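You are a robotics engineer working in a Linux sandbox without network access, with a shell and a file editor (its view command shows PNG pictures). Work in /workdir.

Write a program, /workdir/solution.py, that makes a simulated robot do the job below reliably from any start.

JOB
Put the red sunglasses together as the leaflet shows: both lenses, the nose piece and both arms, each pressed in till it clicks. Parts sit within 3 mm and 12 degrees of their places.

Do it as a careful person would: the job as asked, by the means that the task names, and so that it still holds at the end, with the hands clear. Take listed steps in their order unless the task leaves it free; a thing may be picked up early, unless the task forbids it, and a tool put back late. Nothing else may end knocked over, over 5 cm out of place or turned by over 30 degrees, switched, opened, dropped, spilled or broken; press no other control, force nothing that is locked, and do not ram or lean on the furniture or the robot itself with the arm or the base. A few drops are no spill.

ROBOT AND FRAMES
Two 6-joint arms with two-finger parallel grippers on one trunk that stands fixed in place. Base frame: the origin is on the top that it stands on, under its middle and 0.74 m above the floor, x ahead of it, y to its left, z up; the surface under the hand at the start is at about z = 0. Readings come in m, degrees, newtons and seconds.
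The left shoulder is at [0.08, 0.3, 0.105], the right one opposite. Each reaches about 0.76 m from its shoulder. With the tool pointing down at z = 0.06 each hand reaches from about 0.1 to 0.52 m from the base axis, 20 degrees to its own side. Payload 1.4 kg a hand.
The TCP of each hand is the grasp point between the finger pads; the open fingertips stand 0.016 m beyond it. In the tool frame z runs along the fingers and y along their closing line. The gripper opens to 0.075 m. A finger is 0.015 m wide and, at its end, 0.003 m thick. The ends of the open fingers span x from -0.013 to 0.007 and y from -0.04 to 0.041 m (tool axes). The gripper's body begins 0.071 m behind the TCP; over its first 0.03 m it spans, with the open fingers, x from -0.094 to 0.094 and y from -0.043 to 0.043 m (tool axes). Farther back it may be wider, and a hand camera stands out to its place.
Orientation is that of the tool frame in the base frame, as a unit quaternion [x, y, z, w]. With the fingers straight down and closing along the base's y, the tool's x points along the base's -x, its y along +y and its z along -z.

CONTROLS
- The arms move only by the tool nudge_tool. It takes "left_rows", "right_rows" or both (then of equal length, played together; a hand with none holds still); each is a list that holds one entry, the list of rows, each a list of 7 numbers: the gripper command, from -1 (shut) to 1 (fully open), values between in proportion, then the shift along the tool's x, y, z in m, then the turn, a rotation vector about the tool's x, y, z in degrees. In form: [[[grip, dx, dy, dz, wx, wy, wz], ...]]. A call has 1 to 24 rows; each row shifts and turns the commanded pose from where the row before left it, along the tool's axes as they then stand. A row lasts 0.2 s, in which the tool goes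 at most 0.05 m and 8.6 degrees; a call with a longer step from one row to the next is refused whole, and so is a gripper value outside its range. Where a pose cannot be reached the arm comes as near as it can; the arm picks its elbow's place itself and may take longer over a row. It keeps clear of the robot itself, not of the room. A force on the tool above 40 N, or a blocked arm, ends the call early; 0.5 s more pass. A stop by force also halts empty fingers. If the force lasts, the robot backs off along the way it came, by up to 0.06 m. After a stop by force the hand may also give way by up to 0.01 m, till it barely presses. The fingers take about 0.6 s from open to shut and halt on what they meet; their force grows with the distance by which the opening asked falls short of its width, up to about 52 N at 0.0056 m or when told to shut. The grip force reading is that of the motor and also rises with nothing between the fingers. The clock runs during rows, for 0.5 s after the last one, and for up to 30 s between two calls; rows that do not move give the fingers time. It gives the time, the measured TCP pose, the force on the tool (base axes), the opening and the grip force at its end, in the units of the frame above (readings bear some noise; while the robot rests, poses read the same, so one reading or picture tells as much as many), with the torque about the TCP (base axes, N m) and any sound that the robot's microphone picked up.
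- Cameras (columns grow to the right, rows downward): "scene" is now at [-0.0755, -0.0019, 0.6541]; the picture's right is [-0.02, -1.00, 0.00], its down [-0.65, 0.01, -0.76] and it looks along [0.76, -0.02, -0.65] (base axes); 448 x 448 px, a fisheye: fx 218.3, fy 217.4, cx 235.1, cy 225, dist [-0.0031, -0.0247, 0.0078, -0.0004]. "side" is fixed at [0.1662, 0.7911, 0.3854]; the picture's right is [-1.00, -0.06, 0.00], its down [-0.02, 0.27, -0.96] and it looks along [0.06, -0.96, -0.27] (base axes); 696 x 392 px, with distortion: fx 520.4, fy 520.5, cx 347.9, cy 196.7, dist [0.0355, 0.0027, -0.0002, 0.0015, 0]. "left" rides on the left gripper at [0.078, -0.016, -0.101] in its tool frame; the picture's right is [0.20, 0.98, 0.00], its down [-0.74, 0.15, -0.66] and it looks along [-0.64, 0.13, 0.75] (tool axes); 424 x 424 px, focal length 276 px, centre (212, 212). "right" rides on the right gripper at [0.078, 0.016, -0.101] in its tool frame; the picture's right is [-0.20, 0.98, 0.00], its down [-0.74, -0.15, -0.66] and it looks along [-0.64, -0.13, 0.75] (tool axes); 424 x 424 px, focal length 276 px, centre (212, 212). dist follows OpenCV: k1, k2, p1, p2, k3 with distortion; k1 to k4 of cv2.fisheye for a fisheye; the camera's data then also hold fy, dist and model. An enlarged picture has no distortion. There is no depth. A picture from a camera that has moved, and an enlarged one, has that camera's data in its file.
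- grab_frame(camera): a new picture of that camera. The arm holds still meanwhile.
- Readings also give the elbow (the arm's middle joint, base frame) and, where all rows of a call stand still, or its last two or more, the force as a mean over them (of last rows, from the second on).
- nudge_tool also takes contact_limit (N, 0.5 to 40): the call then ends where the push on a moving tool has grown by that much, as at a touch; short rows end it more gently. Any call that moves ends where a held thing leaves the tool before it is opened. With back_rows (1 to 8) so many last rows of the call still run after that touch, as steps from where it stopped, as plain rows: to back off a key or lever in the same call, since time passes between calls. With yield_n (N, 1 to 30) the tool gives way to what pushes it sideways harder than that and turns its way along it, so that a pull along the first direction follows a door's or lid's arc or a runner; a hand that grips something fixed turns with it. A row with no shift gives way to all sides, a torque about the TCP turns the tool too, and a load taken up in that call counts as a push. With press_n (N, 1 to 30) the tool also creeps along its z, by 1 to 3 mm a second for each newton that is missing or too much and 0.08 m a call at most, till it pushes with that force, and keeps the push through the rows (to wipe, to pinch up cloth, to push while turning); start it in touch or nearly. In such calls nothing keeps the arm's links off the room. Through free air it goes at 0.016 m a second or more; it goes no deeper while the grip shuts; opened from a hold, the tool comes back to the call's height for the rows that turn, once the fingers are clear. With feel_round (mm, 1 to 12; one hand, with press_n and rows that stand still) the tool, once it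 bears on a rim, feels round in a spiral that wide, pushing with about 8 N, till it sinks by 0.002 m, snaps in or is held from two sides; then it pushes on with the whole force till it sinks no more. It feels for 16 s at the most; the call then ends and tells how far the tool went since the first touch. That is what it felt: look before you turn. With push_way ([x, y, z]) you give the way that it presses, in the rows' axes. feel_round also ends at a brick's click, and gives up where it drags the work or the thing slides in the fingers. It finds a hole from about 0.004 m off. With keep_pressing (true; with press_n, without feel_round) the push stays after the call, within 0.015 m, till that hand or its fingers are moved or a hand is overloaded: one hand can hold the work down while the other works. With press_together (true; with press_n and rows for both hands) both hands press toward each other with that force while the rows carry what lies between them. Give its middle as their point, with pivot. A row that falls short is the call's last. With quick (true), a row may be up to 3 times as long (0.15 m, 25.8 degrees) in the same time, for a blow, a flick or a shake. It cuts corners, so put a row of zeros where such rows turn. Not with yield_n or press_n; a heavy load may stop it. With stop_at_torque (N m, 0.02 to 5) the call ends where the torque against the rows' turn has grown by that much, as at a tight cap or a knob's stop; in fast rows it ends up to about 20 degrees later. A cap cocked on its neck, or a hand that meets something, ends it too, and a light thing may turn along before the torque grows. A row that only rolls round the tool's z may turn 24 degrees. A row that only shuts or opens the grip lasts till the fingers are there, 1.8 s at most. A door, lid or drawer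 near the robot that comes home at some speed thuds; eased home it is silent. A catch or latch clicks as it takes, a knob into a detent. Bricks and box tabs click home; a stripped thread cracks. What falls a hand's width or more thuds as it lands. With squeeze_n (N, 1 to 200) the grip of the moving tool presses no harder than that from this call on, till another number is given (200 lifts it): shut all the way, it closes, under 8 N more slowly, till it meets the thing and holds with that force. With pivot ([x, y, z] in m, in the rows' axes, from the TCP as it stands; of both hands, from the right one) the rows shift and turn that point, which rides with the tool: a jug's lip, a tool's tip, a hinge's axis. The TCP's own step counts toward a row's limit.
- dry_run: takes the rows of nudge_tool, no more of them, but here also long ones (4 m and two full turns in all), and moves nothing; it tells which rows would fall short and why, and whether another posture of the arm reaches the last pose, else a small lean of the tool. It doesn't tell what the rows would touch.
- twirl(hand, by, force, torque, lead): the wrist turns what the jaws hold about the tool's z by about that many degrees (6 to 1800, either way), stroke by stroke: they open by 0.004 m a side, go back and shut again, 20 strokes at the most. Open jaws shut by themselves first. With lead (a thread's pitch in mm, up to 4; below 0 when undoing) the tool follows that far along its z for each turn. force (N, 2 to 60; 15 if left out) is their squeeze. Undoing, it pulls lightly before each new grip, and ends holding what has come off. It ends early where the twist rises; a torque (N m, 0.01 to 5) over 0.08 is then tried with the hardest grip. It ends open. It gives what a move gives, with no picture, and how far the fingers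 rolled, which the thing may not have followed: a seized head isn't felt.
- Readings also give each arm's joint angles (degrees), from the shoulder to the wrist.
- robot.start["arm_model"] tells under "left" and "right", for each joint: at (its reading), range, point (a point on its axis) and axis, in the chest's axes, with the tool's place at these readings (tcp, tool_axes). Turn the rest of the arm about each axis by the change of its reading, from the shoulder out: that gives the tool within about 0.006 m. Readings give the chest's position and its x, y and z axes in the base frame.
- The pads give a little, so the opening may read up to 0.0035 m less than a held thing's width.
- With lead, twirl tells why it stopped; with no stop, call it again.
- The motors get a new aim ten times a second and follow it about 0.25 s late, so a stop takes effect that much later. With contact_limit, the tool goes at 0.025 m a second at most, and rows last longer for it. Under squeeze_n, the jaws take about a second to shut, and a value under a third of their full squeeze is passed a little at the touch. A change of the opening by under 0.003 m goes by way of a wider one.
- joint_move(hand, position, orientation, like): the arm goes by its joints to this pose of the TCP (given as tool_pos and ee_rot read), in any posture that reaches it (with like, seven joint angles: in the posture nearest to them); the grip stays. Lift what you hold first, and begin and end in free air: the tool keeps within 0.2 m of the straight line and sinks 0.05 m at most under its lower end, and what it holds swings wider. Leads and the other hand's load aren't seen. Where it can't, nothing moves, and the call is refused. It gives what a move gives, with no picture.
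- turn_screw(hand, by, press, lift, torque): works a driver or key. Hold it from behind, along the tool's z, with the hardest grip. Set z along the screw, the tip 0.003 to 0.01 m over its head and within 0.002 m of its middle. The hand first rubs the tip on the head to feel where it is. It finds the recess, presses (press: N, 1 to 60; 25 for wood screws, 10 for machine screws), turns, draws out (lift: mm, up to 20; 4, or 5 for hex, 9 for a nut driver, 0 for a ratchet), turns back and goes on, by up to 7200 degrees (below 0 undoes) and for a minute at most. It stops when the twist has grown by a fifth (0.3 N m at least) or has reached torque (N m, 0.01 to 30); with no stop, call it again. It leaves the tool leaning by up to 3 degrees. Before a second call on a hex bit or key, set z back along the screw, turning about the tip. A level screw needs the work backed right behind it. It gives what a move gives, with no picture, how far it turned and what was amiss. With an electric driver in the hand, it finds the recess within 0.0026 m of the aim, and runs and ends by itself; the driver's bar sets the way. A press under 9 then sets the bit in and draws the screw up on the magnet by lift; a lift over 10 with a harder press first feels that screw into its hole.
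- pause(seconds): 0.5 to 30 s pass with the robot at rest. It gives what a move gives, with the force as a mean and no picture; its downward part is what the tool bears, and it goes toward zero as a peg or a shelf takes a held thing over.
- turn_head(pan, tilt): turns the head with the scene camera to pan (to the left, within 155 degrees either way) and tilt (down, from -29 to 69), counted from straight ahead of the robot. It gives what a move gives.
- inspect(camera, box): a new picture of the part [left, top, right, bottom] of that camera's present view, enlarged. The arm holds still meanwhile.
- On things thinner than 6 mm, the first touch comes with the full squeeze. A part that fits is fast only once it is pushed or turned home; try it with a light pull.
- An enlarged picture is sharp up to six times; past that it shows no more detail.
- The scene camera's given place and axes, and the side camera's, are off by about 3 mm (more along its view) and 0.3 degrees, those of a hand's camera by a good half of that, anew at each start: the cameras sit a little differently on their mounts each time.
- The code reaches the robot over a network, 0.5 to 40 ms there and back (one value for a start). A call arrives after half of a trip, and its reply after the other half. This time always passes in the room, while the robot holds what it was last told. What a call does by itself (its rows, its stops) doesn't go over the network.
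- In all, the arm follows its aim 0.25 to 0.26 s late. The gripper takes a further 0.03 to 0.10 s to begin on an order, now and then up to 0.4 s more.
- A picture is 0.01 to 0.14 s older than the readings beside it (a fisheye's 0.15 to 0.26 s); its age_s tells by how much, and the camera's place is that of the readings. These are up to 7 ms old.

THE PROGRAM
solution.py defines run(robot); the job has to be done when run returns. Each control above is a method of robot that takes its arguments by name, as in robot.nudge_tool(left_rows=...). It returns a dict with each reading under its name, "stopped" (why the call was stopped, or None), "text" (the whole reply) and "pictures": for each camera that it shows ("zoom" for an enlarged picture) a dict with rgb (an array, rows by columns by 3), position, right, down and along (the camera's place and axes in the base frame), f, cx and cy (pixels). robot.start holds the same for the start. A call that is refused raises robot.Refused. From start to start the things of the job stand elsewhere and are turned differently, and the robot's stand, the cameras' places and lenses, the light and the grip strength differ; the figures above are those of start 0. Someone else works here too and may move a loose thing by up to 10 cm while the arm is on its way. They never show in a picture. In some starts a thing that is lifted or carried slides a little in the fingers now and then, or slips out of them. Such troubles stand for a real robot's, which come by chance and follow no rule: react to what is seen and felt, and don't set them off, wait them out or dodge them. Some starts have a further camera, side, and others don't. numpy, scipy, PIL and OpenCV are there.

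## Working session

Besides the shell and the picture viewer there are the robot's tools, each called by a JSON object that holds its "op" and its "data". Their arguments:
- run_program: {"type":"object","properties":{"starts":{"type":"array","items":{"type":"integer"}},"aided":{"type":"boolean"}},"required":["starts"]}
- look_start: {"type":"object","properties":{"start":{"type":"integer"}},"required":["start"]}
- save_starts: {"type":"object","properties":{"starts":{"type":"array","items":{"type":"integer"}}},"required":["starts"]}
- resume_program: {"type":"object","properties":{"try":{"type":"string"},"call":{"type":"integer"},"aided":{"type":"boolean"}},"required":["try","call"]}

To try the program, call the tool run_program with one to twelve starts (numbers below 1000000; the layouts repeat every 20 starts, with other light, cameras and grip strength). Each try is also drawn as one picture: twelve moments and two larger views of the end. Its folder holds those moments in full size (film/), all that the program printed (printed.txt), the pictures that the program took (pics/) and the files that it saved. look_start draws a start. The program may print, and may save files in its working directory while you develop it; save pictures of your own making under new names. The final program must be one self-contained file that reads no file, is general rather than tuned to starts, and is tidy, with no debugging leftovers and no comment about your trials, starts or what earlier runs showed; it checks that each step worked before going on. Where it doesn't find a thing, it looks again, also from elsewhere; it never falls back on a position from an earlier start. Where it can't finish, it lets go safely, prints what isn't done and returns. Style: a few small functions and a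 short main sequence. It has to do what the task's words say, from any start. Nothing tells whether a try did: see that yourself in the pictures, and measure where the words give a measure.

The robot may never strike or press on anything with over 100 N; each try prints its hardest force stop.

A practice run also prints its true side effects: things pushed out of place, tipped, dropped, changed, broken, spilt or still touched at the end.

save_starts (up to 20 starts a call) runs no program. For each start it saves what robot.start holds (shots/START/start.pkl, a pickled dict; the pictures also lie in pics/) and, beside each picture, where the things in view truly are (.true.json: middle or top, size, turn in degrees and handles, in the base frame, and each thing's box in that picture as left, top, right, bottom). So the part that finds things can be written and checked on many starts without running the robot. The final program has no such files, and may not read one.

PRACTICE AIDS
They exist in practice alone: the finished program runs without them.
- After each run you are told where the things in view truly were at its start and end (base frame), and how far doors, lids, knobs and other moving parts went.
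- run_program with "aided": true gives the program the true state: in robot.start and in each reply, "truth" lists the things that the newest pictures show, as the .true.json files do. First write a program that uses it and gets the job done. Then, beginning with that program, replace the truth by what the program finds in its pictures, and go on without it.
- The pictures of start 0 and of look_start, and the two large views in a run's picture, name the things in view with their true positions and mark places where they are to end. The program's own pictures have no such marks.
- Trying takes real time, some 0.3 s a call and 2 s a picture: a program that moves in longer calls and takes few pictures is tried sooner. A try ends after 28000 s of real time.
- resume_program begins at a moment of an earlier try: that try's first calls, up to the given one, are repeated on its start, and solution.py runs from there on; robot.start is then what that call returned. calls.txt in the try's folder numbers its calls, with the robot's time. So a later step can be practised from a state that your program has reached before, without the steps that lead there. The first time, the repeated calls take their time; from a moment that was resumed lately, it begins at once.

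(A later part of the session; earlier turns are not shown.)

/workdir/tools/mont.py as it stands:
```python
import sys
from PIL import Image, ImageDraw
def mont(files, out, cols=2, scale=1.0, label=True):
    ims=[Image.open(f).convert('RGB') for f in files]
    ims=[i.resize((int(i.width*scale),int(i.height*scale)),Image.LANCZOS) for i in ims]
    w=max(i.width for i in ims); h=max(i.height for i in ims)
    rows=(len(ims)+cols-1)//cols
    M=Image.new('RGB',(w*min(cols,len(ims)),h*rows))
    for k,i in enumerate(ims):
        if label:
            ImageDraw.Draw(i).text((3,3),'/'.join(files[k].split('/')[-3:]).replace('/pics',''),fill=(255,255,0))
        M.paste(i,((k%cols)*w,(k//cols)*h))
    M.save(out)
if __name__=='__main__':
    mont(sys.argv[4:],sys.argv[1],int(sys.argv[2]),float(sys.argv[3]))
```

View /workdir/view/a.png

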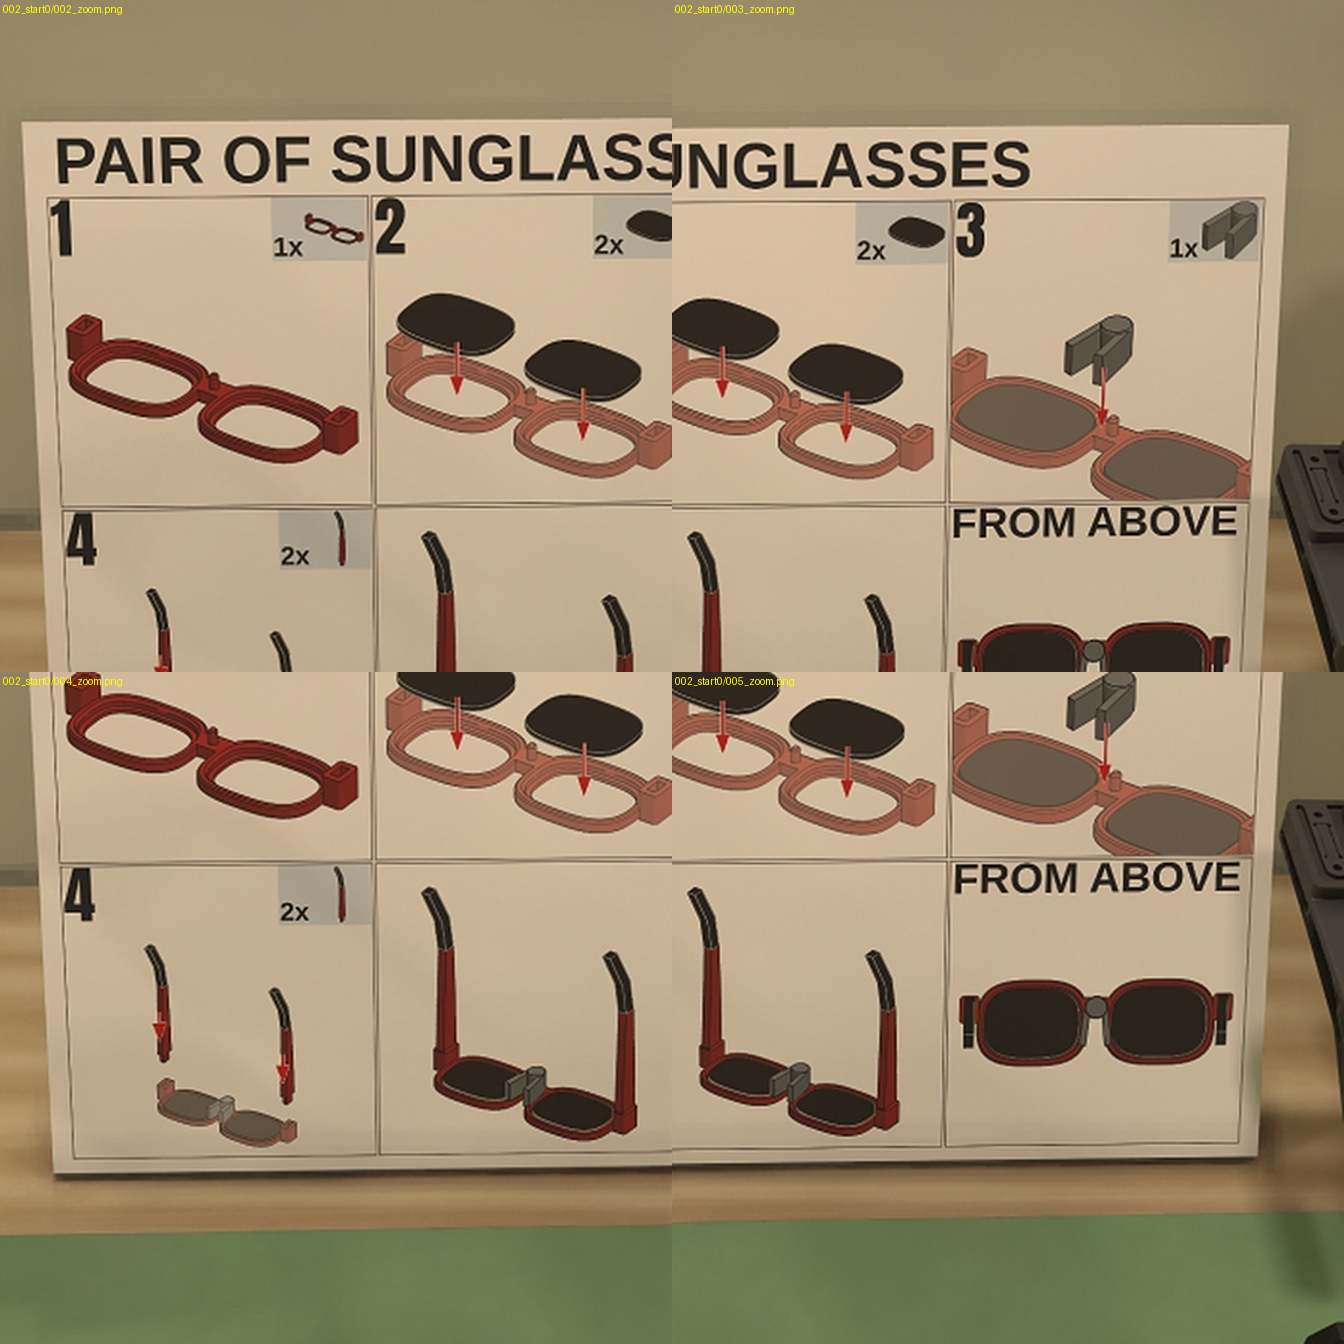

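View /workdir/view/b.png

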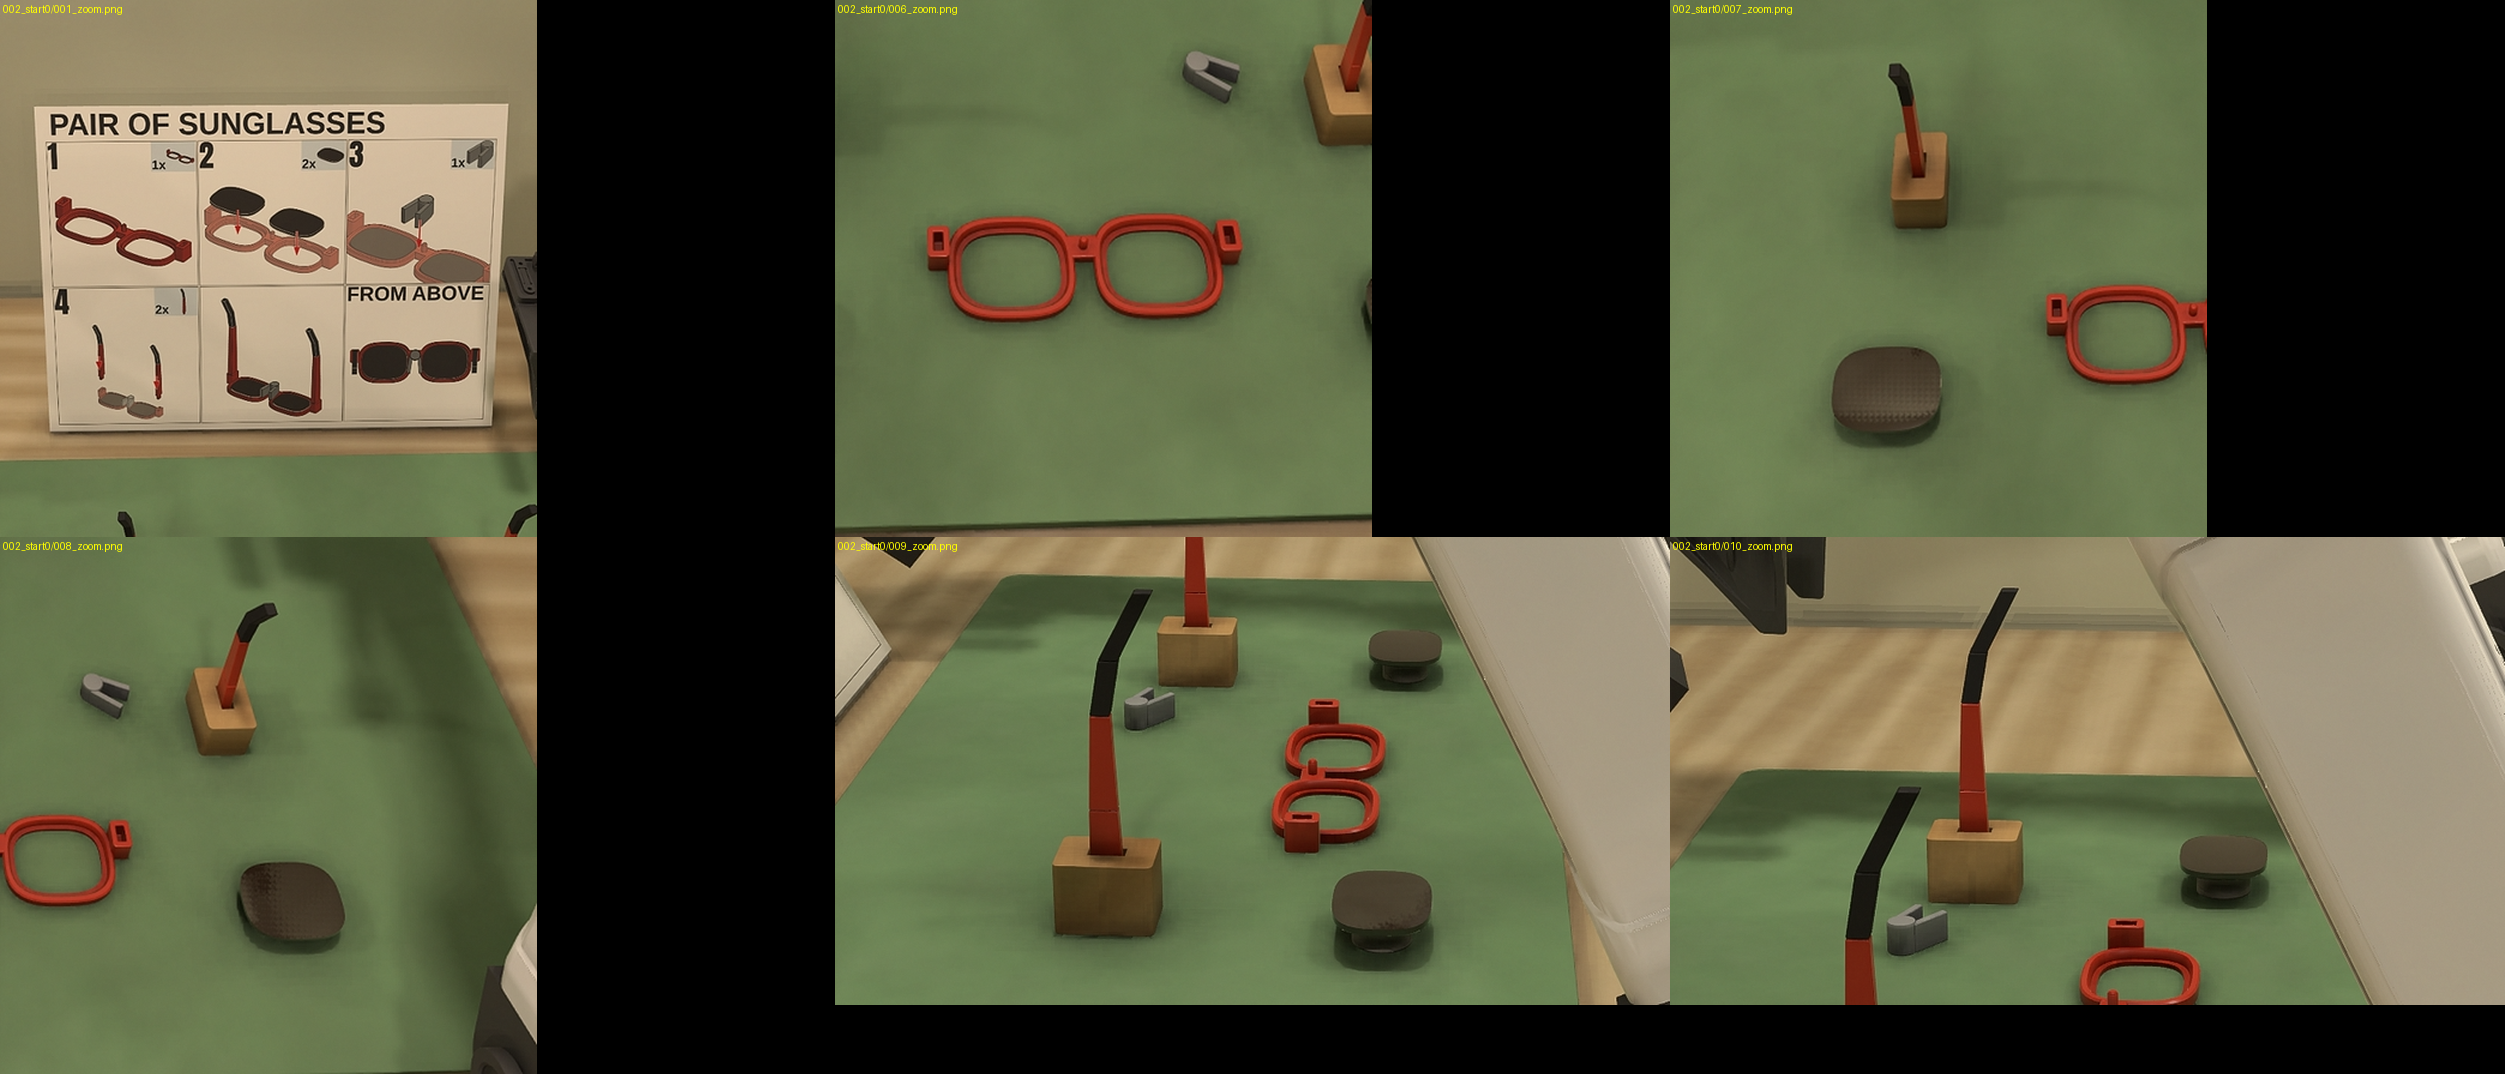

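```bash
cd /workdir; cat > tools/truths.py <<'EOF'
import json,glob,pickle,sys
for s in range(20):
    T={}
    for f in sorted(glob.glob(f'shots/{s}/pics/*.true.json')):
        for t in json.load(open(f))['things']:
            T[(t['name'],tuple(t['centre']))]=t
    st=pickle.load(open(f'shots/{s}/start.pkl','rb'))
    print('---',s,st['left_tool_pos'],st['right_tool_pos'],st['head pan, tilt'],st['pictures']['scene']['position'],st['pictures']['scene']['f'],st['pictures']['left']['f'],st['pictures']['left']['rgb'].shape, st['chest position'], list(st['pictures']))
    for k,t in sorted(T.items()):
        print('   ',t['name'],t['centre'],t['size'],t['yaw'],t['tilt'],t['foot_top_z'])
EOF
python3 tools/truths.py; python3 tools/mont.py view/a.png 5 0.9 $(for s in $(seq 0 19); do echo shots/$s/pics/000_scene.png; done)
```

```text
--- 0 [0.3989, 0.2972, 0.1315] [0.3981, -0.2975, 0.1312] [-1.3, 40.8] [-0.0755 -0.0019  0.6541] 218.3 275.7 (424, 424, 3) [0.0, 0.0001, 0.105] ['scene', 'right', 'left', 'side']
    dark lens [0.194, -0.23, 0.024] [0.051, 0.039, 0.004] -90.0 0 [0.022, 0.026]
    dark lens [0.194, 0.07, 0.024] [0.051, 0.039, 0.004] -90.0 0 [0.022, 0.026]
    folded grey t-shirt [0.1, 0.598, 0.029] [0.286, 0.372, 0.02] -89.0 0 [0.016, 0.041]
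    folded grey t-shirt [0.107, 0.601, 0.009] [0.286, 0.372, 0.02] -91.0 0 [-0.004, 0.022]
    green work board [0.284, -0.08, 0.019] [0.64, 0.33, 0.038] -90.0 0 [0.0, 0.038]
    leaflet [0.58, -0.054, 0.133] [0.42, 0.193, 0.265] -90.0 0 [0.0, 0.265]
    nose piece [0.322, -0.156, 0.015] [0.018, 0.028, 0.014] -29.0 0 [0.008, 0.022]
    sunglasses arm [0.297, -0.218, 0.08] [0.006, 0.028, 0.136] -90.0 1 [0.012, 0.148]
    sunglasses arm [0.297, 0.062, 0.08] [0.006, 0.028, 0.136] -90.0 1 [0.012, 0.148]
    sunglasses frame [0.224, -0.08, 0.016] [0.147, 0.048, 0.015] -90.0 0 [0.008, 0.023]
--- 1 [0.3988, 0.2974, 0.1298] [0.3976, -0.2979, 0.1297] [-32.8, 61.6] [-0.1055 -0.0351  0.6267] 218.3 275.7 (424, 424, 3) [0.0, -0.0001, 0.1049] ['scene', 'right', 'left', 'side']
    dark lens [0.244, -0.18, 0.024] [0.051, 0.039, 0.004] -90.0 0 [0.022, 0.026]
    dark lens [0.244, 0.12, 0.024] [0.051, 0.039, 0.004] -90.0 0 [0.022, 0.026]
    folded grey t-shirt [0.15, 0.648, 0.029] [0.286, 0.372, 0.02] -89.0 0 [0.016, 0.041]
    green work board [0.334, -0.03, 0.019] [0.64, 0.33, 0.038] -90.0 0 [0.0, 0.038]
    leaflet [0.618, -0.068, 0.133] [0.42, 0.193, 0.265] -90.0 0 [0.0, 0.265]
    nose piece [0.334, 0.031, 0.015] [0.018, 0.028, 0.014] 95.0 0 [0.008, 0.022]
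    sunglasses arm [0.347, -0.168, 0.08] [0.006, 0.028, 0.136] -90.0 1 [0.012, 0.148]
    sunglasses arm [0.347, 0.112, 0.08] [0.006, 0.028, 0.136] -90.0 1 [0.012, 0.148]
    sunglasses frame [0.274, -0.03, 0.016] [0.147, 0.048, 0.015] -90.0 0 [0.008, 0.023]
--- 2 [0.3992, 0.297, 0.1316] [0.3985, -0.2976, 0.131] [-1.7, 53.1] [-0.086  -0.0022  0.637 ] 218.3 275.7 (424, 424, 3) [-0.0, -0.0, 0.1049] ['scene', 'right', 'left', 'side']
    dark lens [0.194, -0.23, 0.024] [0.051, 0.039, 0.004] -90.0 0 [0.022, 0.026]
    dark lens [0.194, 0.07, 0.024] [0.051, 0.039, 0.004] -90.0 0 [0.022, 0.026]
    folded grey t-shirt [0.1, 0.598, 0.029] [0.286, 0.372, 0.02] -89.0 0 [0.016, 0.041]
    folded grey t-shirt [0.107, 0.601, 0.009] [0.286, 0.372, 0.02] -91.0 0 [-0.004, 0.022]
    green work board [0.284, -0.08, 0.019] [0.64, 0.33, 0.038] -90.0 0 [0.0, 0.038]
    leaflet [0.57, -0.064, 0.133] [0.42, 0.193, 0.265] -92.0 0 [0.0, 0.265]
    nose piece [0.305, -0.306, 0.015] [0.018, 0.028, 0.014] -146.0 0 [0.008, 0.022]
    sunglasses arm [0.297, -0.218, 0.08] [0.006, 0.028, 0.136] -90.0 1 [0.012, 0.148]
    sunglasses arm [0.297, 0.062, 0.08] [0.006, 0.028, 0.136] -90.0 1 [0.012, 0.148]
    sunglasses frame [0.224, -0.08, 0.016] [0.147, 0.048, 0.015] -90.0 0 [0.008, 0.023]
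--- 3 [0.3968, 0.2974, 0.1325] [0.399, -0.2972, 0.1311] [28.4, 42.9] [-0.087   0.0394  0.6511] 218.3 275.7 (424, 424, 3) [0.0, 0.0001, 0.105] ['scene', 'right', 'left', 'side']
    dark lens [0.244, -0.08, 0.024] [0.051, 0.039, 0.004] -90.0 0 [0.022, 0.026]
    dark lens [0.244, 0.22, 0.024] [0.051, 0.039, 0.004] -90.0 0 [0.022, 0.026]
    green work board [0.334, 0.07, 0.019] [0.64, 0.33, 0.038] -90.0 0 [0.0, 0.038]
    leaflet [0.635, 0.065, 0.133] [0.42, 0.193, 0.265] -89.0 0 [0.0, 0.265]
    nose piece [0.064, 0.056, 0.007] [0.018, 0.028, 0.014] -128.0 0 [0.0, 0.014]
    sunglasses arm [0.347, -0.068, 0.08] [0.006, 0.028, 0.136] -90.0 1 [0.012, 0.148]
    sunglasses arm [0.347, 0.212, 0.08] [0.006, 0.028, 0.136] -90.0 1 [0.012, 0.148]
    sunglasses frame [0.274, 0.07, 0.016] [0.147, 0.048, 0.015] -90.0 0 [0.008, 0.023]
--- 4 [0.3968, 0.297, 0.133] [0.3995, -0.2979, 0.131] [-2.4, 40.9] [-0.0757 -0.0036  0.654 ] 218.3 275.7 (424, 424, 3) [-0.0001, -0.0, 0.105] ['scene', 'right', 'left', 'side']
    dark lens [0.244, -0.08, 0.024] [0.051, 0.039, 0.004] -90.0 0 [0.022, 0.026]
    dark lens [0.244, 0.22, 0.024] [0.051, 0.039, 0.004] -90.0 0 [0.022, 0.026]
    green work board [0.334, 0.07, 0.019] [0.64, 0.33, 0.038] -90.0 0 [0.0, 0.038]
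    leaflet [0.631, 0.044, 0.133] [0.42, 0.193, 0.265] -88.0 0 [0.0, 0.265]
    nose piece [0.39, -0.159, 0.015] [0.018, 0.028, 0.014] -42.0 0 [0.008, 0.022]
    sunglasses arm [0.347, -0.068, 0.08] [0.006, 0.028, 0.136] -90.0 1 [0.012, 0.148]
    sunglasses arm [0.347, 0.212, 0.08] [0.006, 0.028, 0.136] -90.0 1 [0.012, 0.148]
    sunglasses frame [0.274, 0.07, 0.016] [0.147, 0.048, 0.015] -90.0 0 [0.008, 0.023]
--- 5 [0.3992, 0.2974, 0.1203] [0.3972, -0.2976, 0.1312] [-11.6, 34.5] [-0.0734 -0.0178  0.6636] 218.3 275.7 (424, 424, 3) [0.0001, -0.0, 0.1051] ['scene', 'right', 'left', 'side']
    dark lens [0.244, -0.13, 0.024] [0.051, 0.039, 0.004] -90.0 0 [0.022, 0.026]
    dark lens [0.244, 0.17, 0.024] [0.051, 0.039, 0.004] -90.0 0 [0.022, 0.026]
    green work board [0.334, 0.02, 0.019] [0.64, 0.33, 0.038] -90.0 0 [0.0, 0.038]
    leaflet [0.627, 0.129, 0.133] [0.42, 0.193, 0.265] -92.0 0 [0.0, 0.265]
    nose piece [0.414, 0.052, 0.015] [0.018, 0.028, 0.014] 126.0 0 [0.008, 0.022]
    sunglasses arm [0.347, -0.118, 0.08] [0.006, 0.028, 0.136] -90.0 1 [0.012, 0.148]
    sunglasses arm [0.347, 0.162, 0.08] [0.006, 0.028, 0.136] -90.0 1 [0.012, 0.148]
    sunglasses frame [0.274, 0.02, 0.016] [0.147, 0.048, 0.015] -90.0 0 [0.008, 0.023]
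--- 6 [0.3971, 0.2977, 0.1324] [0.3999, -0.2967, 0.1309] [-29.9, 39.3] [-0.0859 -0.0426  0.6563] 218.3 275.7 (424, 424, 3) [0.0001, 0.0, 0.1052] ['scene', 'right', 'left', 'side']
    dark lens [0.244, -0.18, 0.024] [0.051, 0.039, 0.004] -90.0 0 [0.022, 0.026]
    dark lens [0.244, 0.12, 0.024] [0.051, 0.039, 0.004] -90.0 0 [0.022, 0.026]
    folded grey t-shirt [0.15, 0.648, 0.029] [0.286, 0.372, 0.02] -89.0 0 [0.016, 0.041]
    green work board [0.334, -0.03, 0.019] [0.64, 0.33, 0.038] -90.0 0 [0.0, 0.038]
    leaflet [0.628, -0.026, 0.133] [0.42, 0.193, 0.265] -87.0 0 [0.0, 0.265]
    nose piece [0.417, 0.093, 0.015] [0.018, 0.028, 0.014] 151.0 0 [0.008, 0.022]
    sunglasses arm [0.347, -0.168, 0.08] [0.006, 0.028, 0.136] -90.0 1 [0.012, 0.148]
    sunglasses arm [0.347, 0.112, 0.08] [0.006, 0.028, 0.136] -90.0 1 [0.012, 0.148]
    sunglasses frame [0.274, -0.03, 0.016] [0.147, 0.048, 0.015] -90.0 0 [0.008, 0.023]
--- 7 [0.3979, 0.2972, 0.1321] [0.3974, -0.2975, 0.1315] [5.2, 68.8] [-0.1043  0.0051  0.6191] 218.3 275.7 (424, 424, 3) [-0.0001, -0.0001, 0.1052] ['scene', 'right', 'left', 'side']
    dark lens [0.244, -0.13, 0.024] [0.051, 0.039, 0.004] -90.0 0 [0.022, 0.026]
    dark lens [0.244, 0.17, 0.024] [0.051, 0.039, 0.004] -90.0 0 [0.022, 0.026]
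    green work board [0.334, 0.02, 0.019] [0.64, 0.33, 0.038] -90.0 0 [0.0, 0.038]
    leaflet [0.617, -0.024, 0.133] [0.42, 0.193, 0.265] -89.0 0 [0.0, 0.265]
    nose piece [0.396, -0.176, 0.015] [0.018, 0.028, 0.014] -179.0 0 [0.008, 0.022]
    sunglasses arm [0.347, -0.118, 0.08] [0.006, 0.028, 0.136] -90.0 1 [0.012, 0.148]
    sunglasses arm [0.347, 0.162, 0.08] [0.006, 0.028, 0.136] -90.0 1 [0.012, 0.148]
    sunglasses frame [0.274, 0.02, 0.016] [0.147, 0.048, 0.015] -90.0 0 [0.008, 0.023]
--- 8 [0.3996, 0.2971, 0.1105] [0.3991, -0.2977, 0.131] [-3.9, 68.8] [-0.1042 -0.0037  0.6192] 218.3 275.7 (424, 424, 3) [-0.0, -0.0001, 0.105] ['scene', 'right', 'left', 'side']
    dark lens [0.194, -0.18, 0.024] [0.051, 0.039, 0.004] -90.0 0 [0.022, 0.026]
    dark lens [0.194, 0.12, 0.024] [0.051, 0.039, 0.004] -90.0 0 [0.022, 0.026]
    green work board [0.284, -0.03, 0.019] [0.64, 0.33, 0.038] -90.0 0 [0.0, 0.038]
    leaflet [0.571, 0.095, 0.133] [0.42, 0.193, 0.265] -89.0 0 [0.0, 0.265]
    nose piece [0.14, 0.156, 0.015] [0.018, 0.028, 0.014] 101.0 0 [0.008, 0.022]
    sunglasses arm [0.297, -0.168, 0.08] [0.006, 0.028, 0.136] -90.0 1 [0.012, 0.148]
    sunglasses arm [0.297, 0.112, 0.08] [0.006, 0.028, 0.136] -90.0 1 [0.012, 0.148]
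    sunglasses frame [0.224, -0.03, 0.016] [0.147, 0.048, 0.015] -90.0 0 [0.008, 0.023]
--- 9 [0.4, 0.2975, 0.1119] [0.3987, -0.2974, 0.1311] [31.5, 68.8] [-0.1123  0.0292  0.6192] 218.3 275.7 (424, 424, 3) [0.0001, 0.0, 0.105] ['scene', 'right', 'left', 'side']
    dark lens [0.194, -0.13, 0.024] [0.051, 0.039, 0.004] -90.0 0 [0.022, 0.026]
    dark lens [0.194, 0.17, 0.024] [0.051, 0.039, 0.004] -90.0 0 [0.022, 0.026]
    green work board [0.284, 0.02, 0.019] [0.64, 0.33, 0.038] -90.0 0 [0.0, 0.038]
    leaflet [0.58, -0.068, 0.133] [0.42, 0.193, 0.265] -89.0 0 [0.0, 0.265]
    nose piece [0.346, 0.186, 0.015] [0.018, 0.028, 0.014] -154.0 0 [0.008, 0.022]
    sunglasses arm [0.297, -0.118, 0.08] [0.006, 0.028, 0.136] -90.0 1 [0.012, 0.148]
    sunglasses arm [0.297, 0.162, 0.08] [0.006, 0.028, 0.136] -90.0 1 [0.012, 0.148]
    sunglasses frame [0.224, 0.02, 0.016] [0.147, 0.048, 0.015] -90.0 0 [0.008, 0.023]
--- 10 [0.3974, 0.2974, 0.133] [0.3978, -0.2972, 0.1316] [4.6, 62.8] [-0.0968  0.0051  0.6254] 218.3 275.7 (424, 424, 3) [0.0001, -0.0001, 0.1049] ['scene', 'right', 'left', 'side']
    dark lens [0.244, -0.13, 0.024] [0.051, 0.039, 0.004] -90.0 0 [0.022, 0.026]
    dark lens [0.244, 0.17, 0.024] [0.051, 0.039, 0.004] -90.0 0 [0.022, 0.026]
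    green work board [0.334, 0.02, 0.019] [0.64, 0.33, 0.038] -90.0 0 [0.0, 0.038]
    leaflet [0.627, 0.05, 0.133] [0.42, 0.193, 0.265] -91.0 0 [0.0, 0.265]
    nose piece [0.296, -0.153, 0.015] [0.018, 0.028, 0.014] 92.0 0 [0.008, 0.022]
    sunglasses arm [0.347, -0.118, 0.08] [0.006, 0.028, 0.136] -90.0 1 [0.012, 0.148]
    sunglasses arm [0.347, 0.162, 0.08] [0.006, 0.028, 0.136] -90.0 1 [0.012, 0.148]
    sunglasses frame [0.274, 0.02, 0.016] [0.147, 0.048, 0.015] -90.0 0 [0.008, 0.023]
--- 11 [0.398, 0.2971, 0.132] [0.3984, -0.2973, 0.1311] [-8.1, 68.8] [-0.1047 -0.0079  0.6192] 218.3 275.7 (424, 424, 3) [-0.0001, -0.0, 0.105] ['scene', 'right', 'left', 'side']
    dark lens [0.244, -0.18, 0.024] [0.051, 0.039, 0.004] -90.0 0 [0.022, 0.026]
    dark lens [0.244, 0.12, 0.024] [0.051, 0.039, 0.004] -90.0 0 [0.022, 0.026]
    folded grey t-shirt [0.15, 0.648, 0.029] [0.286, 0.372, 0.02] -89.0 0 [0.016, 0.041]
    green work board [0.334, -0.03, 0.019] [0.64, 0.33, 0.038] -90.0 0 [0.0, 0.038]
    leaflet [0.617, 0.028, 0.133] [0.42, 0.193, 0.265] -90.0 0 [0.0, 0.265]
    nose piece [0.156, -0.057, 0.01] [0.018, 0.028, 0.014] 167.0 27 [-0.002, 0.021]
    sunglasses arm [0.347, -0.168, 0.08] [0.006, 0.028, 0.136] -90.0 1 [0.012, 0.148]
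    sunglasses arm [0.347, 0.112, 0.08] [0.006, 0.028, 0.136] -90.0 1 [0.012, 0.148]
    sunglasses frame [0.274, -0.03, 0.016] [0.147, 0.048, 0.015] -90.0 0 [0.008, 0.023]
--- 12 [0.3998, 0.2974, 0.1136] [0.3972, -0.2994, 0.1321] [-3.5, 39.1] [-0.0746 -0.0053  0.6567] 218.3 275.7 (424, 424, 3) [0.0001, 0.0001, 0.105] ['scene', 'right', 'left', 'side']
    dark lens [0.244, -0.23, 0.024] [0.051, 0.039, 0.004] -90.0 0 [0.022, 0.026]
    dark lens [0.244, 0.07, 0.024] [0.051, 0.039, 0.004] -90.0 0 [0.022, 0.026]
    folded grey t-shirt [0.15, 0.598, 0.029] [0.286, 0.372, 0.02] -89.0 0 [0.016, 0.041]
    folded grey t-shirt [0.157, 0.601, 0.009] [0.286, 0.372, 0.02] -91.0 0 [-0.004, 0.022]
    green work board [0.334, -0.08, 0.019] [0.64, 0.33, 0.038] -90.0 0 [0.0, 0.038]
    leaflet [0.629, -0.041, 0.133] [0.42, 0.193, 0.265] -89.0 0 [0.0, 0.265]
    nose piece [0.448, -0.239, 0.015] [0.018, 0.028, 0.014] -12.0 0 [0.008, 0.022]
    sunglasses arm [0.347, -0.218, 0.08] [0.006, 0.028, 0.136] -90.0 1 [0.012, 0.148]
    sunglasses arm [0.347, 0.062, 0.08] [0.006, 0.028, 0.136] -90.0 1 [0.012, 0.148]
    sunglasses frame [0.274, -0.08, 0.016] [0.147, 0.048, 0.015] -90.0 0 [0.008, 0.023]
--- 13 [0.3971, 0.2974, 0.1328] [0.3989, -0.2975, 0.131] [-1.3, 45.6] [-0.0792 -0.0019  0.6472] 218.3 275.7 (424, 424, 3) [-0.0001, 0.0001, 0.1051] ['scene', 'right', 'left', 'side']
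    dark lens [0.244, -0.18, 0.024] [0.051, 0.039, 0.004] -90.0 0 [0.022, 0.026]
    dark lens [0.244, 0.12, 0.024] [0.051, 0.039, 0.004] -90.0 0 [0.022, 0.026]
    folded grey t-shirt [0.15, 0.648, 0.029] [0.286, 0.372, 0.02] -89.0 0 [0.016, 0.041]
    green work board [0.334, -0.03, 0.019] [0.64, 0.33, 0.038] -90.0 0 [0.0, 0.038]
    leaflet [0.626, -0.067, 0.133] [0.42, 0.193, 0.265] -91.0 0 [0.0, 0.265]
    nose piece [0.283, 0.208, 0.015] [0.018, 0.028, 0.014] -69.0 0 [0.008, 0.022]
    sunglasses arm [0.347, -0.168, 0.08] [0.006, 0.028, 0.136] -90.0 1 [0.012, 0.148]
    sunglasses arm [0.347, 0.112, 0.08] [0.006, 0.028, 0.136] -90.0 1 [0.012, 0.148]
    sunglasses frame [0.274, -0.03, 0.016] [0.147, 0.048, 0.015] -90.0 0 [0.008, 0.023]
--- 14 [0.3984, 0.2973, 0.1344] [0.3985, -0.2978, 0.1309] [8.6, 35.1] [-0.073   0.0131  0.6627] 218.3 275.7 (424, 424, 3) [-0.0, 0.0, 0.105] ['scene', 'right', 'left', 'side']
    dark lens [0.244, -0.18, 0.024] [0.051, 0.039, 0.004] -90.0 0 [0.022, 0.026]
    dark lens [0.244, 0.12, 0.024] [0.051, 0.039, 0.004] -90.0 0 [0.022, 0.026]
    folded grey t-shirt [0.15, 0.648, 0.029] [0.286, 0.372, 0.02] -89.0 0 [0.016, 0.041]
    green work board [0.334, -0.03, 0.019] [0.64, 0.33, 0.038] -90.0 0 [0.0, 0.038]
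    leaflet [0.622, -0.048, 0.133] [0.42, 0.193, 0.265] -92.0 0 [0.0, 0.265]
    nose piece [0.188, 0.181, 0.015] [0.018, 0.028, 0.014] 145.0 0 [0.008, 0.022]
    sunglasses arm [0.347, -0.168, 0.08] [0.006, 0.028, 0.136] -90.0 1 [0.012, 0.148]
    sunglasses arm [0.347, 0.112, 0.08] [0.006, 0.028, 0.136] -90.0 1 [0.012, 0.148]
    sunglasses frame [0.274, -0.03, 0.016] [0.147, 0.048, 0.015] -90.0 0 [0.008, 0.023]
--- 15 [0.3987, 0.2973, 0.1234] [0.3998, -0.2971, 0.131] [-9.1, 65.4] [-0.1005 -0.0095  0.6226] 218.3 275.7 (424, 424, 3) [0.0, 0.0002, 0.105] ['scene', 'right', 'left', 'side']
    dark lens [0.244, -0.13, 0.024] [0.051, 0.039, 0.004] -90.0 0 [0.022, 0.026]
    dark lens [0.244, 0.17, 0.024] [0.051, 0.039, 0.004] -90.0 0 [0.022, 0.026]
    green work board [0.334, 0.02, 0.019] [0.64, 0.33, 0.038] -90.0 0 [0.0, 0.038]
    leaflet [0.626, 0.05, 0.133] [0.42, 0.193, 0.265] -92.0 0 [0.0, 0.265]
    nose piece [0.329, -0.011, 0.015] [0.018, 0.028, 0.014] -35.0 0 [0.008, 0.022]
    sunglasses arm [0.347, -0.118, 0.08] [0.006, 0.028, 0.136] -90.0 1 [0.012, 0.148]
    sunglasses arm [0.347, 0.162, 0.08] [0.006, 0.028, 0.136] -90.0 1 [0.012, 0.148]
    sunglasses frame [0.274, 0.02, 0.016] [0.147, 0.048, 0.015] -90.0 0 [0.008, 0.023]
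--- 16 [0.3981, 0.2971, 0.1349] [0.3988, -0.2973, 0.1311] [14.3, 49.7] [-0.085   0.0191  0.6416] 218.3 275.7 (424, 424, 3) [0.0, -0.0002, 0.1051] ['scene', 'right', 'left', 'side']
    dark lens [0.194, -0.18, 0.024] [0.051, 0.039, 0.004] -90.0 0 [0.022, 0.026]
    dark lens [0.194, 0.12, 0.024] [0.051, 0.039, 0.004] -90.0 0 [0.022, 0.026]
    green work board [0.284, -0.03, 0.019] [0.64, 0.33, 0.038] -90.0 0 [0.0, 0.038]
    leaflet [0.565, 0.075, 0.133] [0.42, 0.193, 0.265] -89.0 0 [0.0, 0.265]
    nose piece [0.294, 0.145, 0.015] [0.018, 0.028, 0.014] 5.0 0 [0.008, 0.022]
    sunglasses arm [0.297, -0.168, 0.08] [0.006, 0.028, 0.136] -90.0 1 [0.012, 0.148]
    sunglasses arm [0.297, 0.112, 0.08] [0.006, 0.028, 0.136] -90.0 1 [0.012, 0.148]
    sunglasses frame [0.224, -0.03, 0.016] [0.147, 0.048, 0.015] -90.0 0 [0.008, 0.023]
--- 17 [0.3969, 0.2972, 0.1329] [0.3989, -0.2972, 0.1309] [14.1, 68.8] [-0.1057  0.0136  0.6192] 218.3 275.7 (424, 424, 3) [-0.0002, -0.0, 0.105] ['scene', 'right', 'left', 'side']
    dark lens [0.244, -0.23, 0.024] [0.051, 0.039, 0.004] -90.0 0 [0.022, 0.026]
    dark lens [0.244, 0.07, 0.024] [0.051, 0.039, 0.004] -90.0 0 [0.022, 0.026]
    folded grey t-shirt [0.15, 0.598, 0.029] [0.286, 0.372, 0.02] -89.0 0 [0.016, 0.041]
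    folded grey t-shirt [0.157, 0.601, 0.009] [0.286, 0.372, 0.02] -91.0 0 [-0.004, 0.022]
    green work board [0.334, -0.08, 0.019] [0.64, 0.33, 0.038] -90.0 0 [0.0, 0.038]
    leaflet [0.625, -0.084, 0.133] [0.42, 0.193, 0.265] -92.0 0 [0.0, 0.265]
    nose piece [0.084, -0.041, 0.007] [0.018, 0.028, 0.014] -3.0 0 [0.0, 0.014]
    sunglasses arm [0.347, -0.218, 0.08] [0.006, 0.028, 0.136] -90.0 1 [0.012, 0.148]
    sunglasses arm [0.347, 0.062, 0.08] [0.006, 0.028, 0.136] -90.0 1 [0.012, 0.148]
    sunglasses frame [0.274, -0.08, 0.016] [0.147, 0.048, 0.015] -90.0 0 [0.008, 0.023]
--- 18 [0.3972, 0.2972, 0.133] [0.397, -0.2974, 0.1314] [24.9, 68.8] [-0.1093  0.0236  0.6192] 218.3 275.7 (424, 424, 3) [-0.0001, 0.0001, 0.105] ['scene', 'right', 'left', 'side']
    dark lens [0.244, -0.18, 0.024] [0.051, 0.039, 0.004] -90.0 0 [0.022, 0.026]
    dark lens [0.244, 0.12, 0.024] [0.051, 0.039, 0.004] -90.0 0 [0.022, 0.026]
    folded grey t-shirt [0.15, 0.648, 0.029] [0.286, 0.372, 0.02] -89.0 0 [0.016, 0.041]
    green work board [0.334, -0.03, 0.019] [0.64, 0.33, 0.038] -90.0 0 [0.0, 0.038]
    leaflet [0.633, -0.044, 0.133] [0.42, 0.193, 0.265] -92.0 0 [0.0, 0.265]
    nose piece [0.091, 0.078, 0.007] [0.018, 0.028, 0.014] 115.0 0 [0.0, 0.014]
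    sunglasses arm [0.347, -0.168, 0.08] [0.006, 0.028, 0.136] -90.0 1 [0.012, 0.148]
    sunglasses arm [0.347, 0.112, 0.08] [0.006, 0.028, 0.136] -90.0 1 [0.012, 0.148]
    sunglasses frame [0.274, -0.03, 0.016] [0.147, 0.048, 0.015] -90.0 0 [0.008, 0.023]
--- 19 [0.4001, 0.2971, 0.1088] [0.3991, -0.2979, 0.1308] [-2.5, 68.8] [-0.1041 -0.0024  0.6192] 218.3 275.7 (424, 424, 3) [-0.0002, -0.0001, 0.1049] ['scene', 'right', 'left', 'side']
    dark lens [0.244, -0.18, 0.024] [0.051, 0.039, 0.004] -90.0 0 [0.022, 0.026]
    dark lens [0.244, 0.12, 0.024] [0.051, 0.039, 0.004] -90.0 0 [0.022, 0.026]
    folded grey t-shirt [0.15, 0.648, 0.029] [0.286, 0.372, 0.02] -89.0 0 [0.016, 0.041]
    folded grey t-shirt [0.157, 0.651, 0.009] [0.286, 0.372, 0.02] -91.0 0 [-0.004, 0.022]
    green work board [0.334, -0.03, 0.019] [0.64, 0.33, 0.038] -90.0 0 [0.0, 0.038]
    leaflet [0.624, -0.064, 0.133] [0.42, 0.193, 0.265] -91.0 0 [0.0, 0.265]
    nose piece [0.172, 0.054, 0.015] [0.018, 0.028, 0.014] -32.0 0 [0.008, 0.022]
    sunglasses arm [0.347, -0.168, 0.08] [0.006, 0.028, 0.136] -90.0 1 [0.012, 0.148]
    sunglasses arm [0.347, 0.112, 0.08] [0.006, 0.028, 0.136] -90.0 1 [0.012, 0.148]
    sunglasses frame [0.274, -0.03, 0.016] [0.147, 0.048, 0.015] -90.0 0 [0.008, 0.023]
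```

View /workdir/view/a.png

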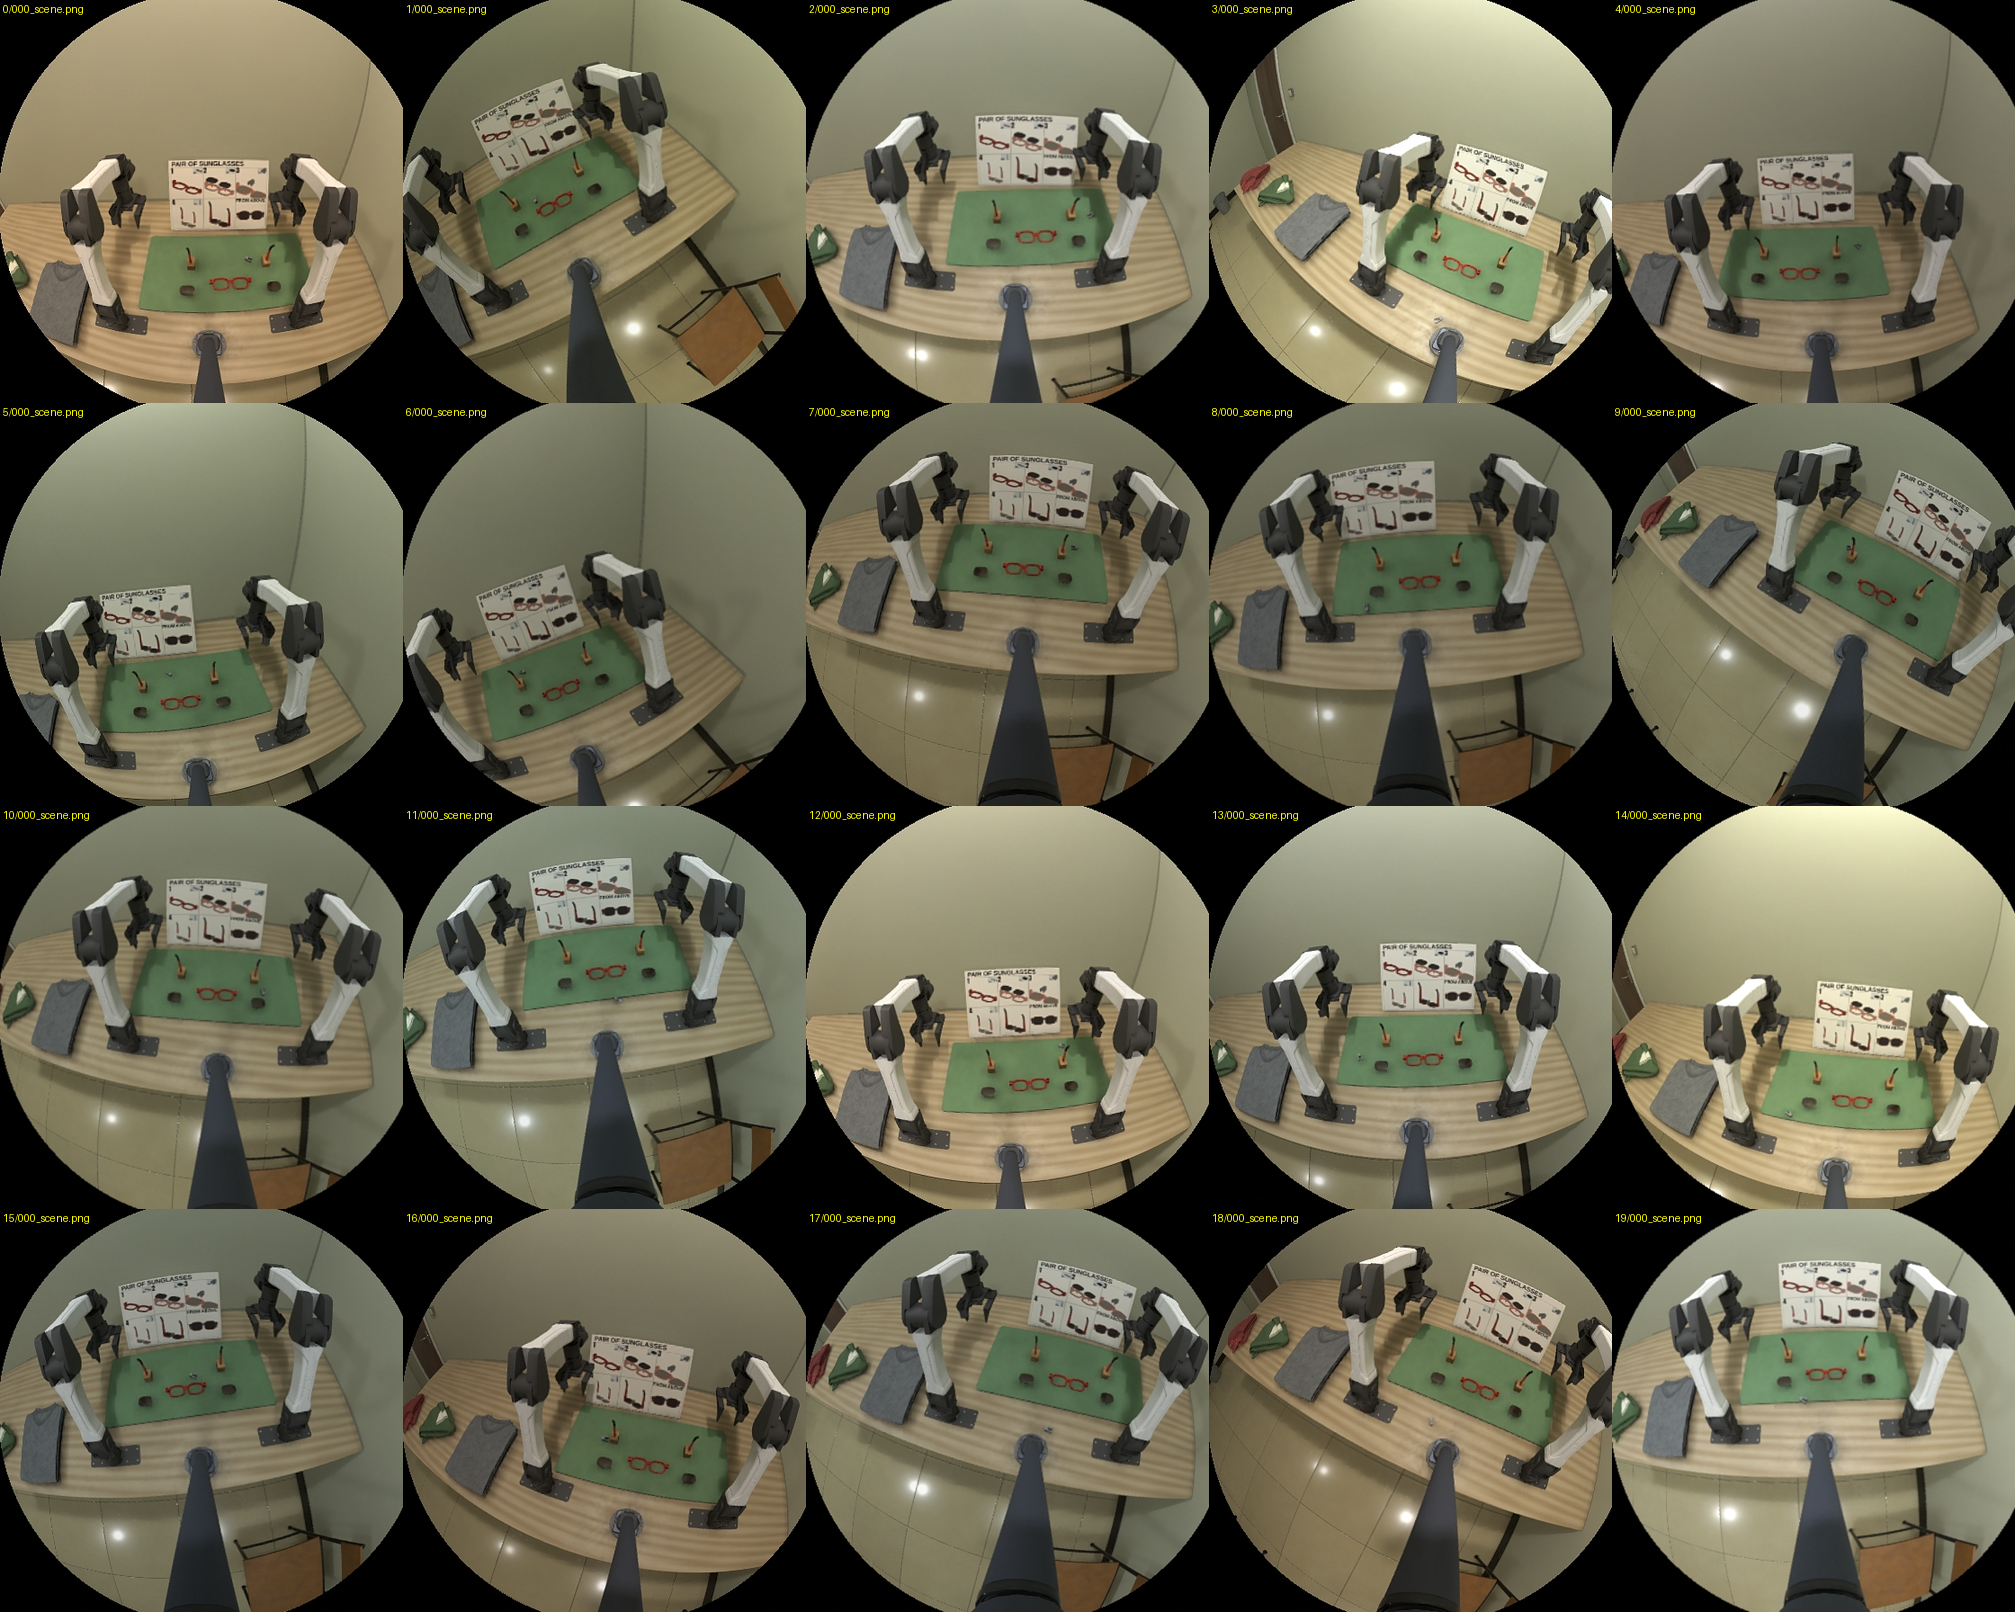

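```bash
cd /workdir; cat > solution.py <<'EOF'
import numpy as np, pickle, os
from scipy.spatial.transform import Rotation as Rot
np.set_printoptions(precision=4, suppress=True, linewidth=200)
def pose(r,h): return np.array(r[h+'_tool_pos']), Rot.from_quat(r[h+'_ee_rot'])
def show(tag,r,h):
    p,R=pose(r,h)
    print(tag, r['t'], p*1000, np.round((R*Rot.from_quat([0,1,0,0]).inv()).as_rotvec(degrees=True),2), r[h+'_ft_force'], r[h+'_joint angles'], r[h+'_width'], r['stopped'], list(r['pictures']))
def run(robot):
    print(os.getcwd(), os.listdir('.'))
    r=robot.start
    show('start',r,'right')
    r=robot.nudge_tool(right_rows=[[[1,0,0,-0.03,0,0,0]]*3]); show('up',r,'right'); print(r['text']); print(r.keys())
    r=robot.nudge_tool(right_rows=[[[1,0.02,0.025,0,0,0,0]]*8]); show('over',r,'right')
    r=robot.nudge_tool(right_rows=[[[1,0,0,0,0,0,0]]*2]); show('zero',r,'right')
    r=robot.nudge_tool(right_rows=[[[1,0,0,0,0,0,0]]*2]); show('zero',r,'right')
    r=robot.pause(seconds=2); show('pause',r,'right')
    print(robot.dry_run(right_rows=[[[1,0,0,0.1,0,0,0]]])['text'])
    print(robot.dry_run(right_rows=[[[1,-0.6,0,0.1,0,0,0]]]))
    for ax in range(3):
        for sgn in (1,-1):
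            for i in range(8):
                row=[1,0,0,0,0,0,0]; row[1+ax]=sgn*0.001
                r=robot.nudge_tool(right_rows=[[row]]); show(f'ax{ax} {sgn}',r,'right')
    robot.grab_frame(camera='right')
    robot.grab_frame(camera='scene')
    robot.grab_frame(camera='side')
EOF
```

```text
(no output)
```

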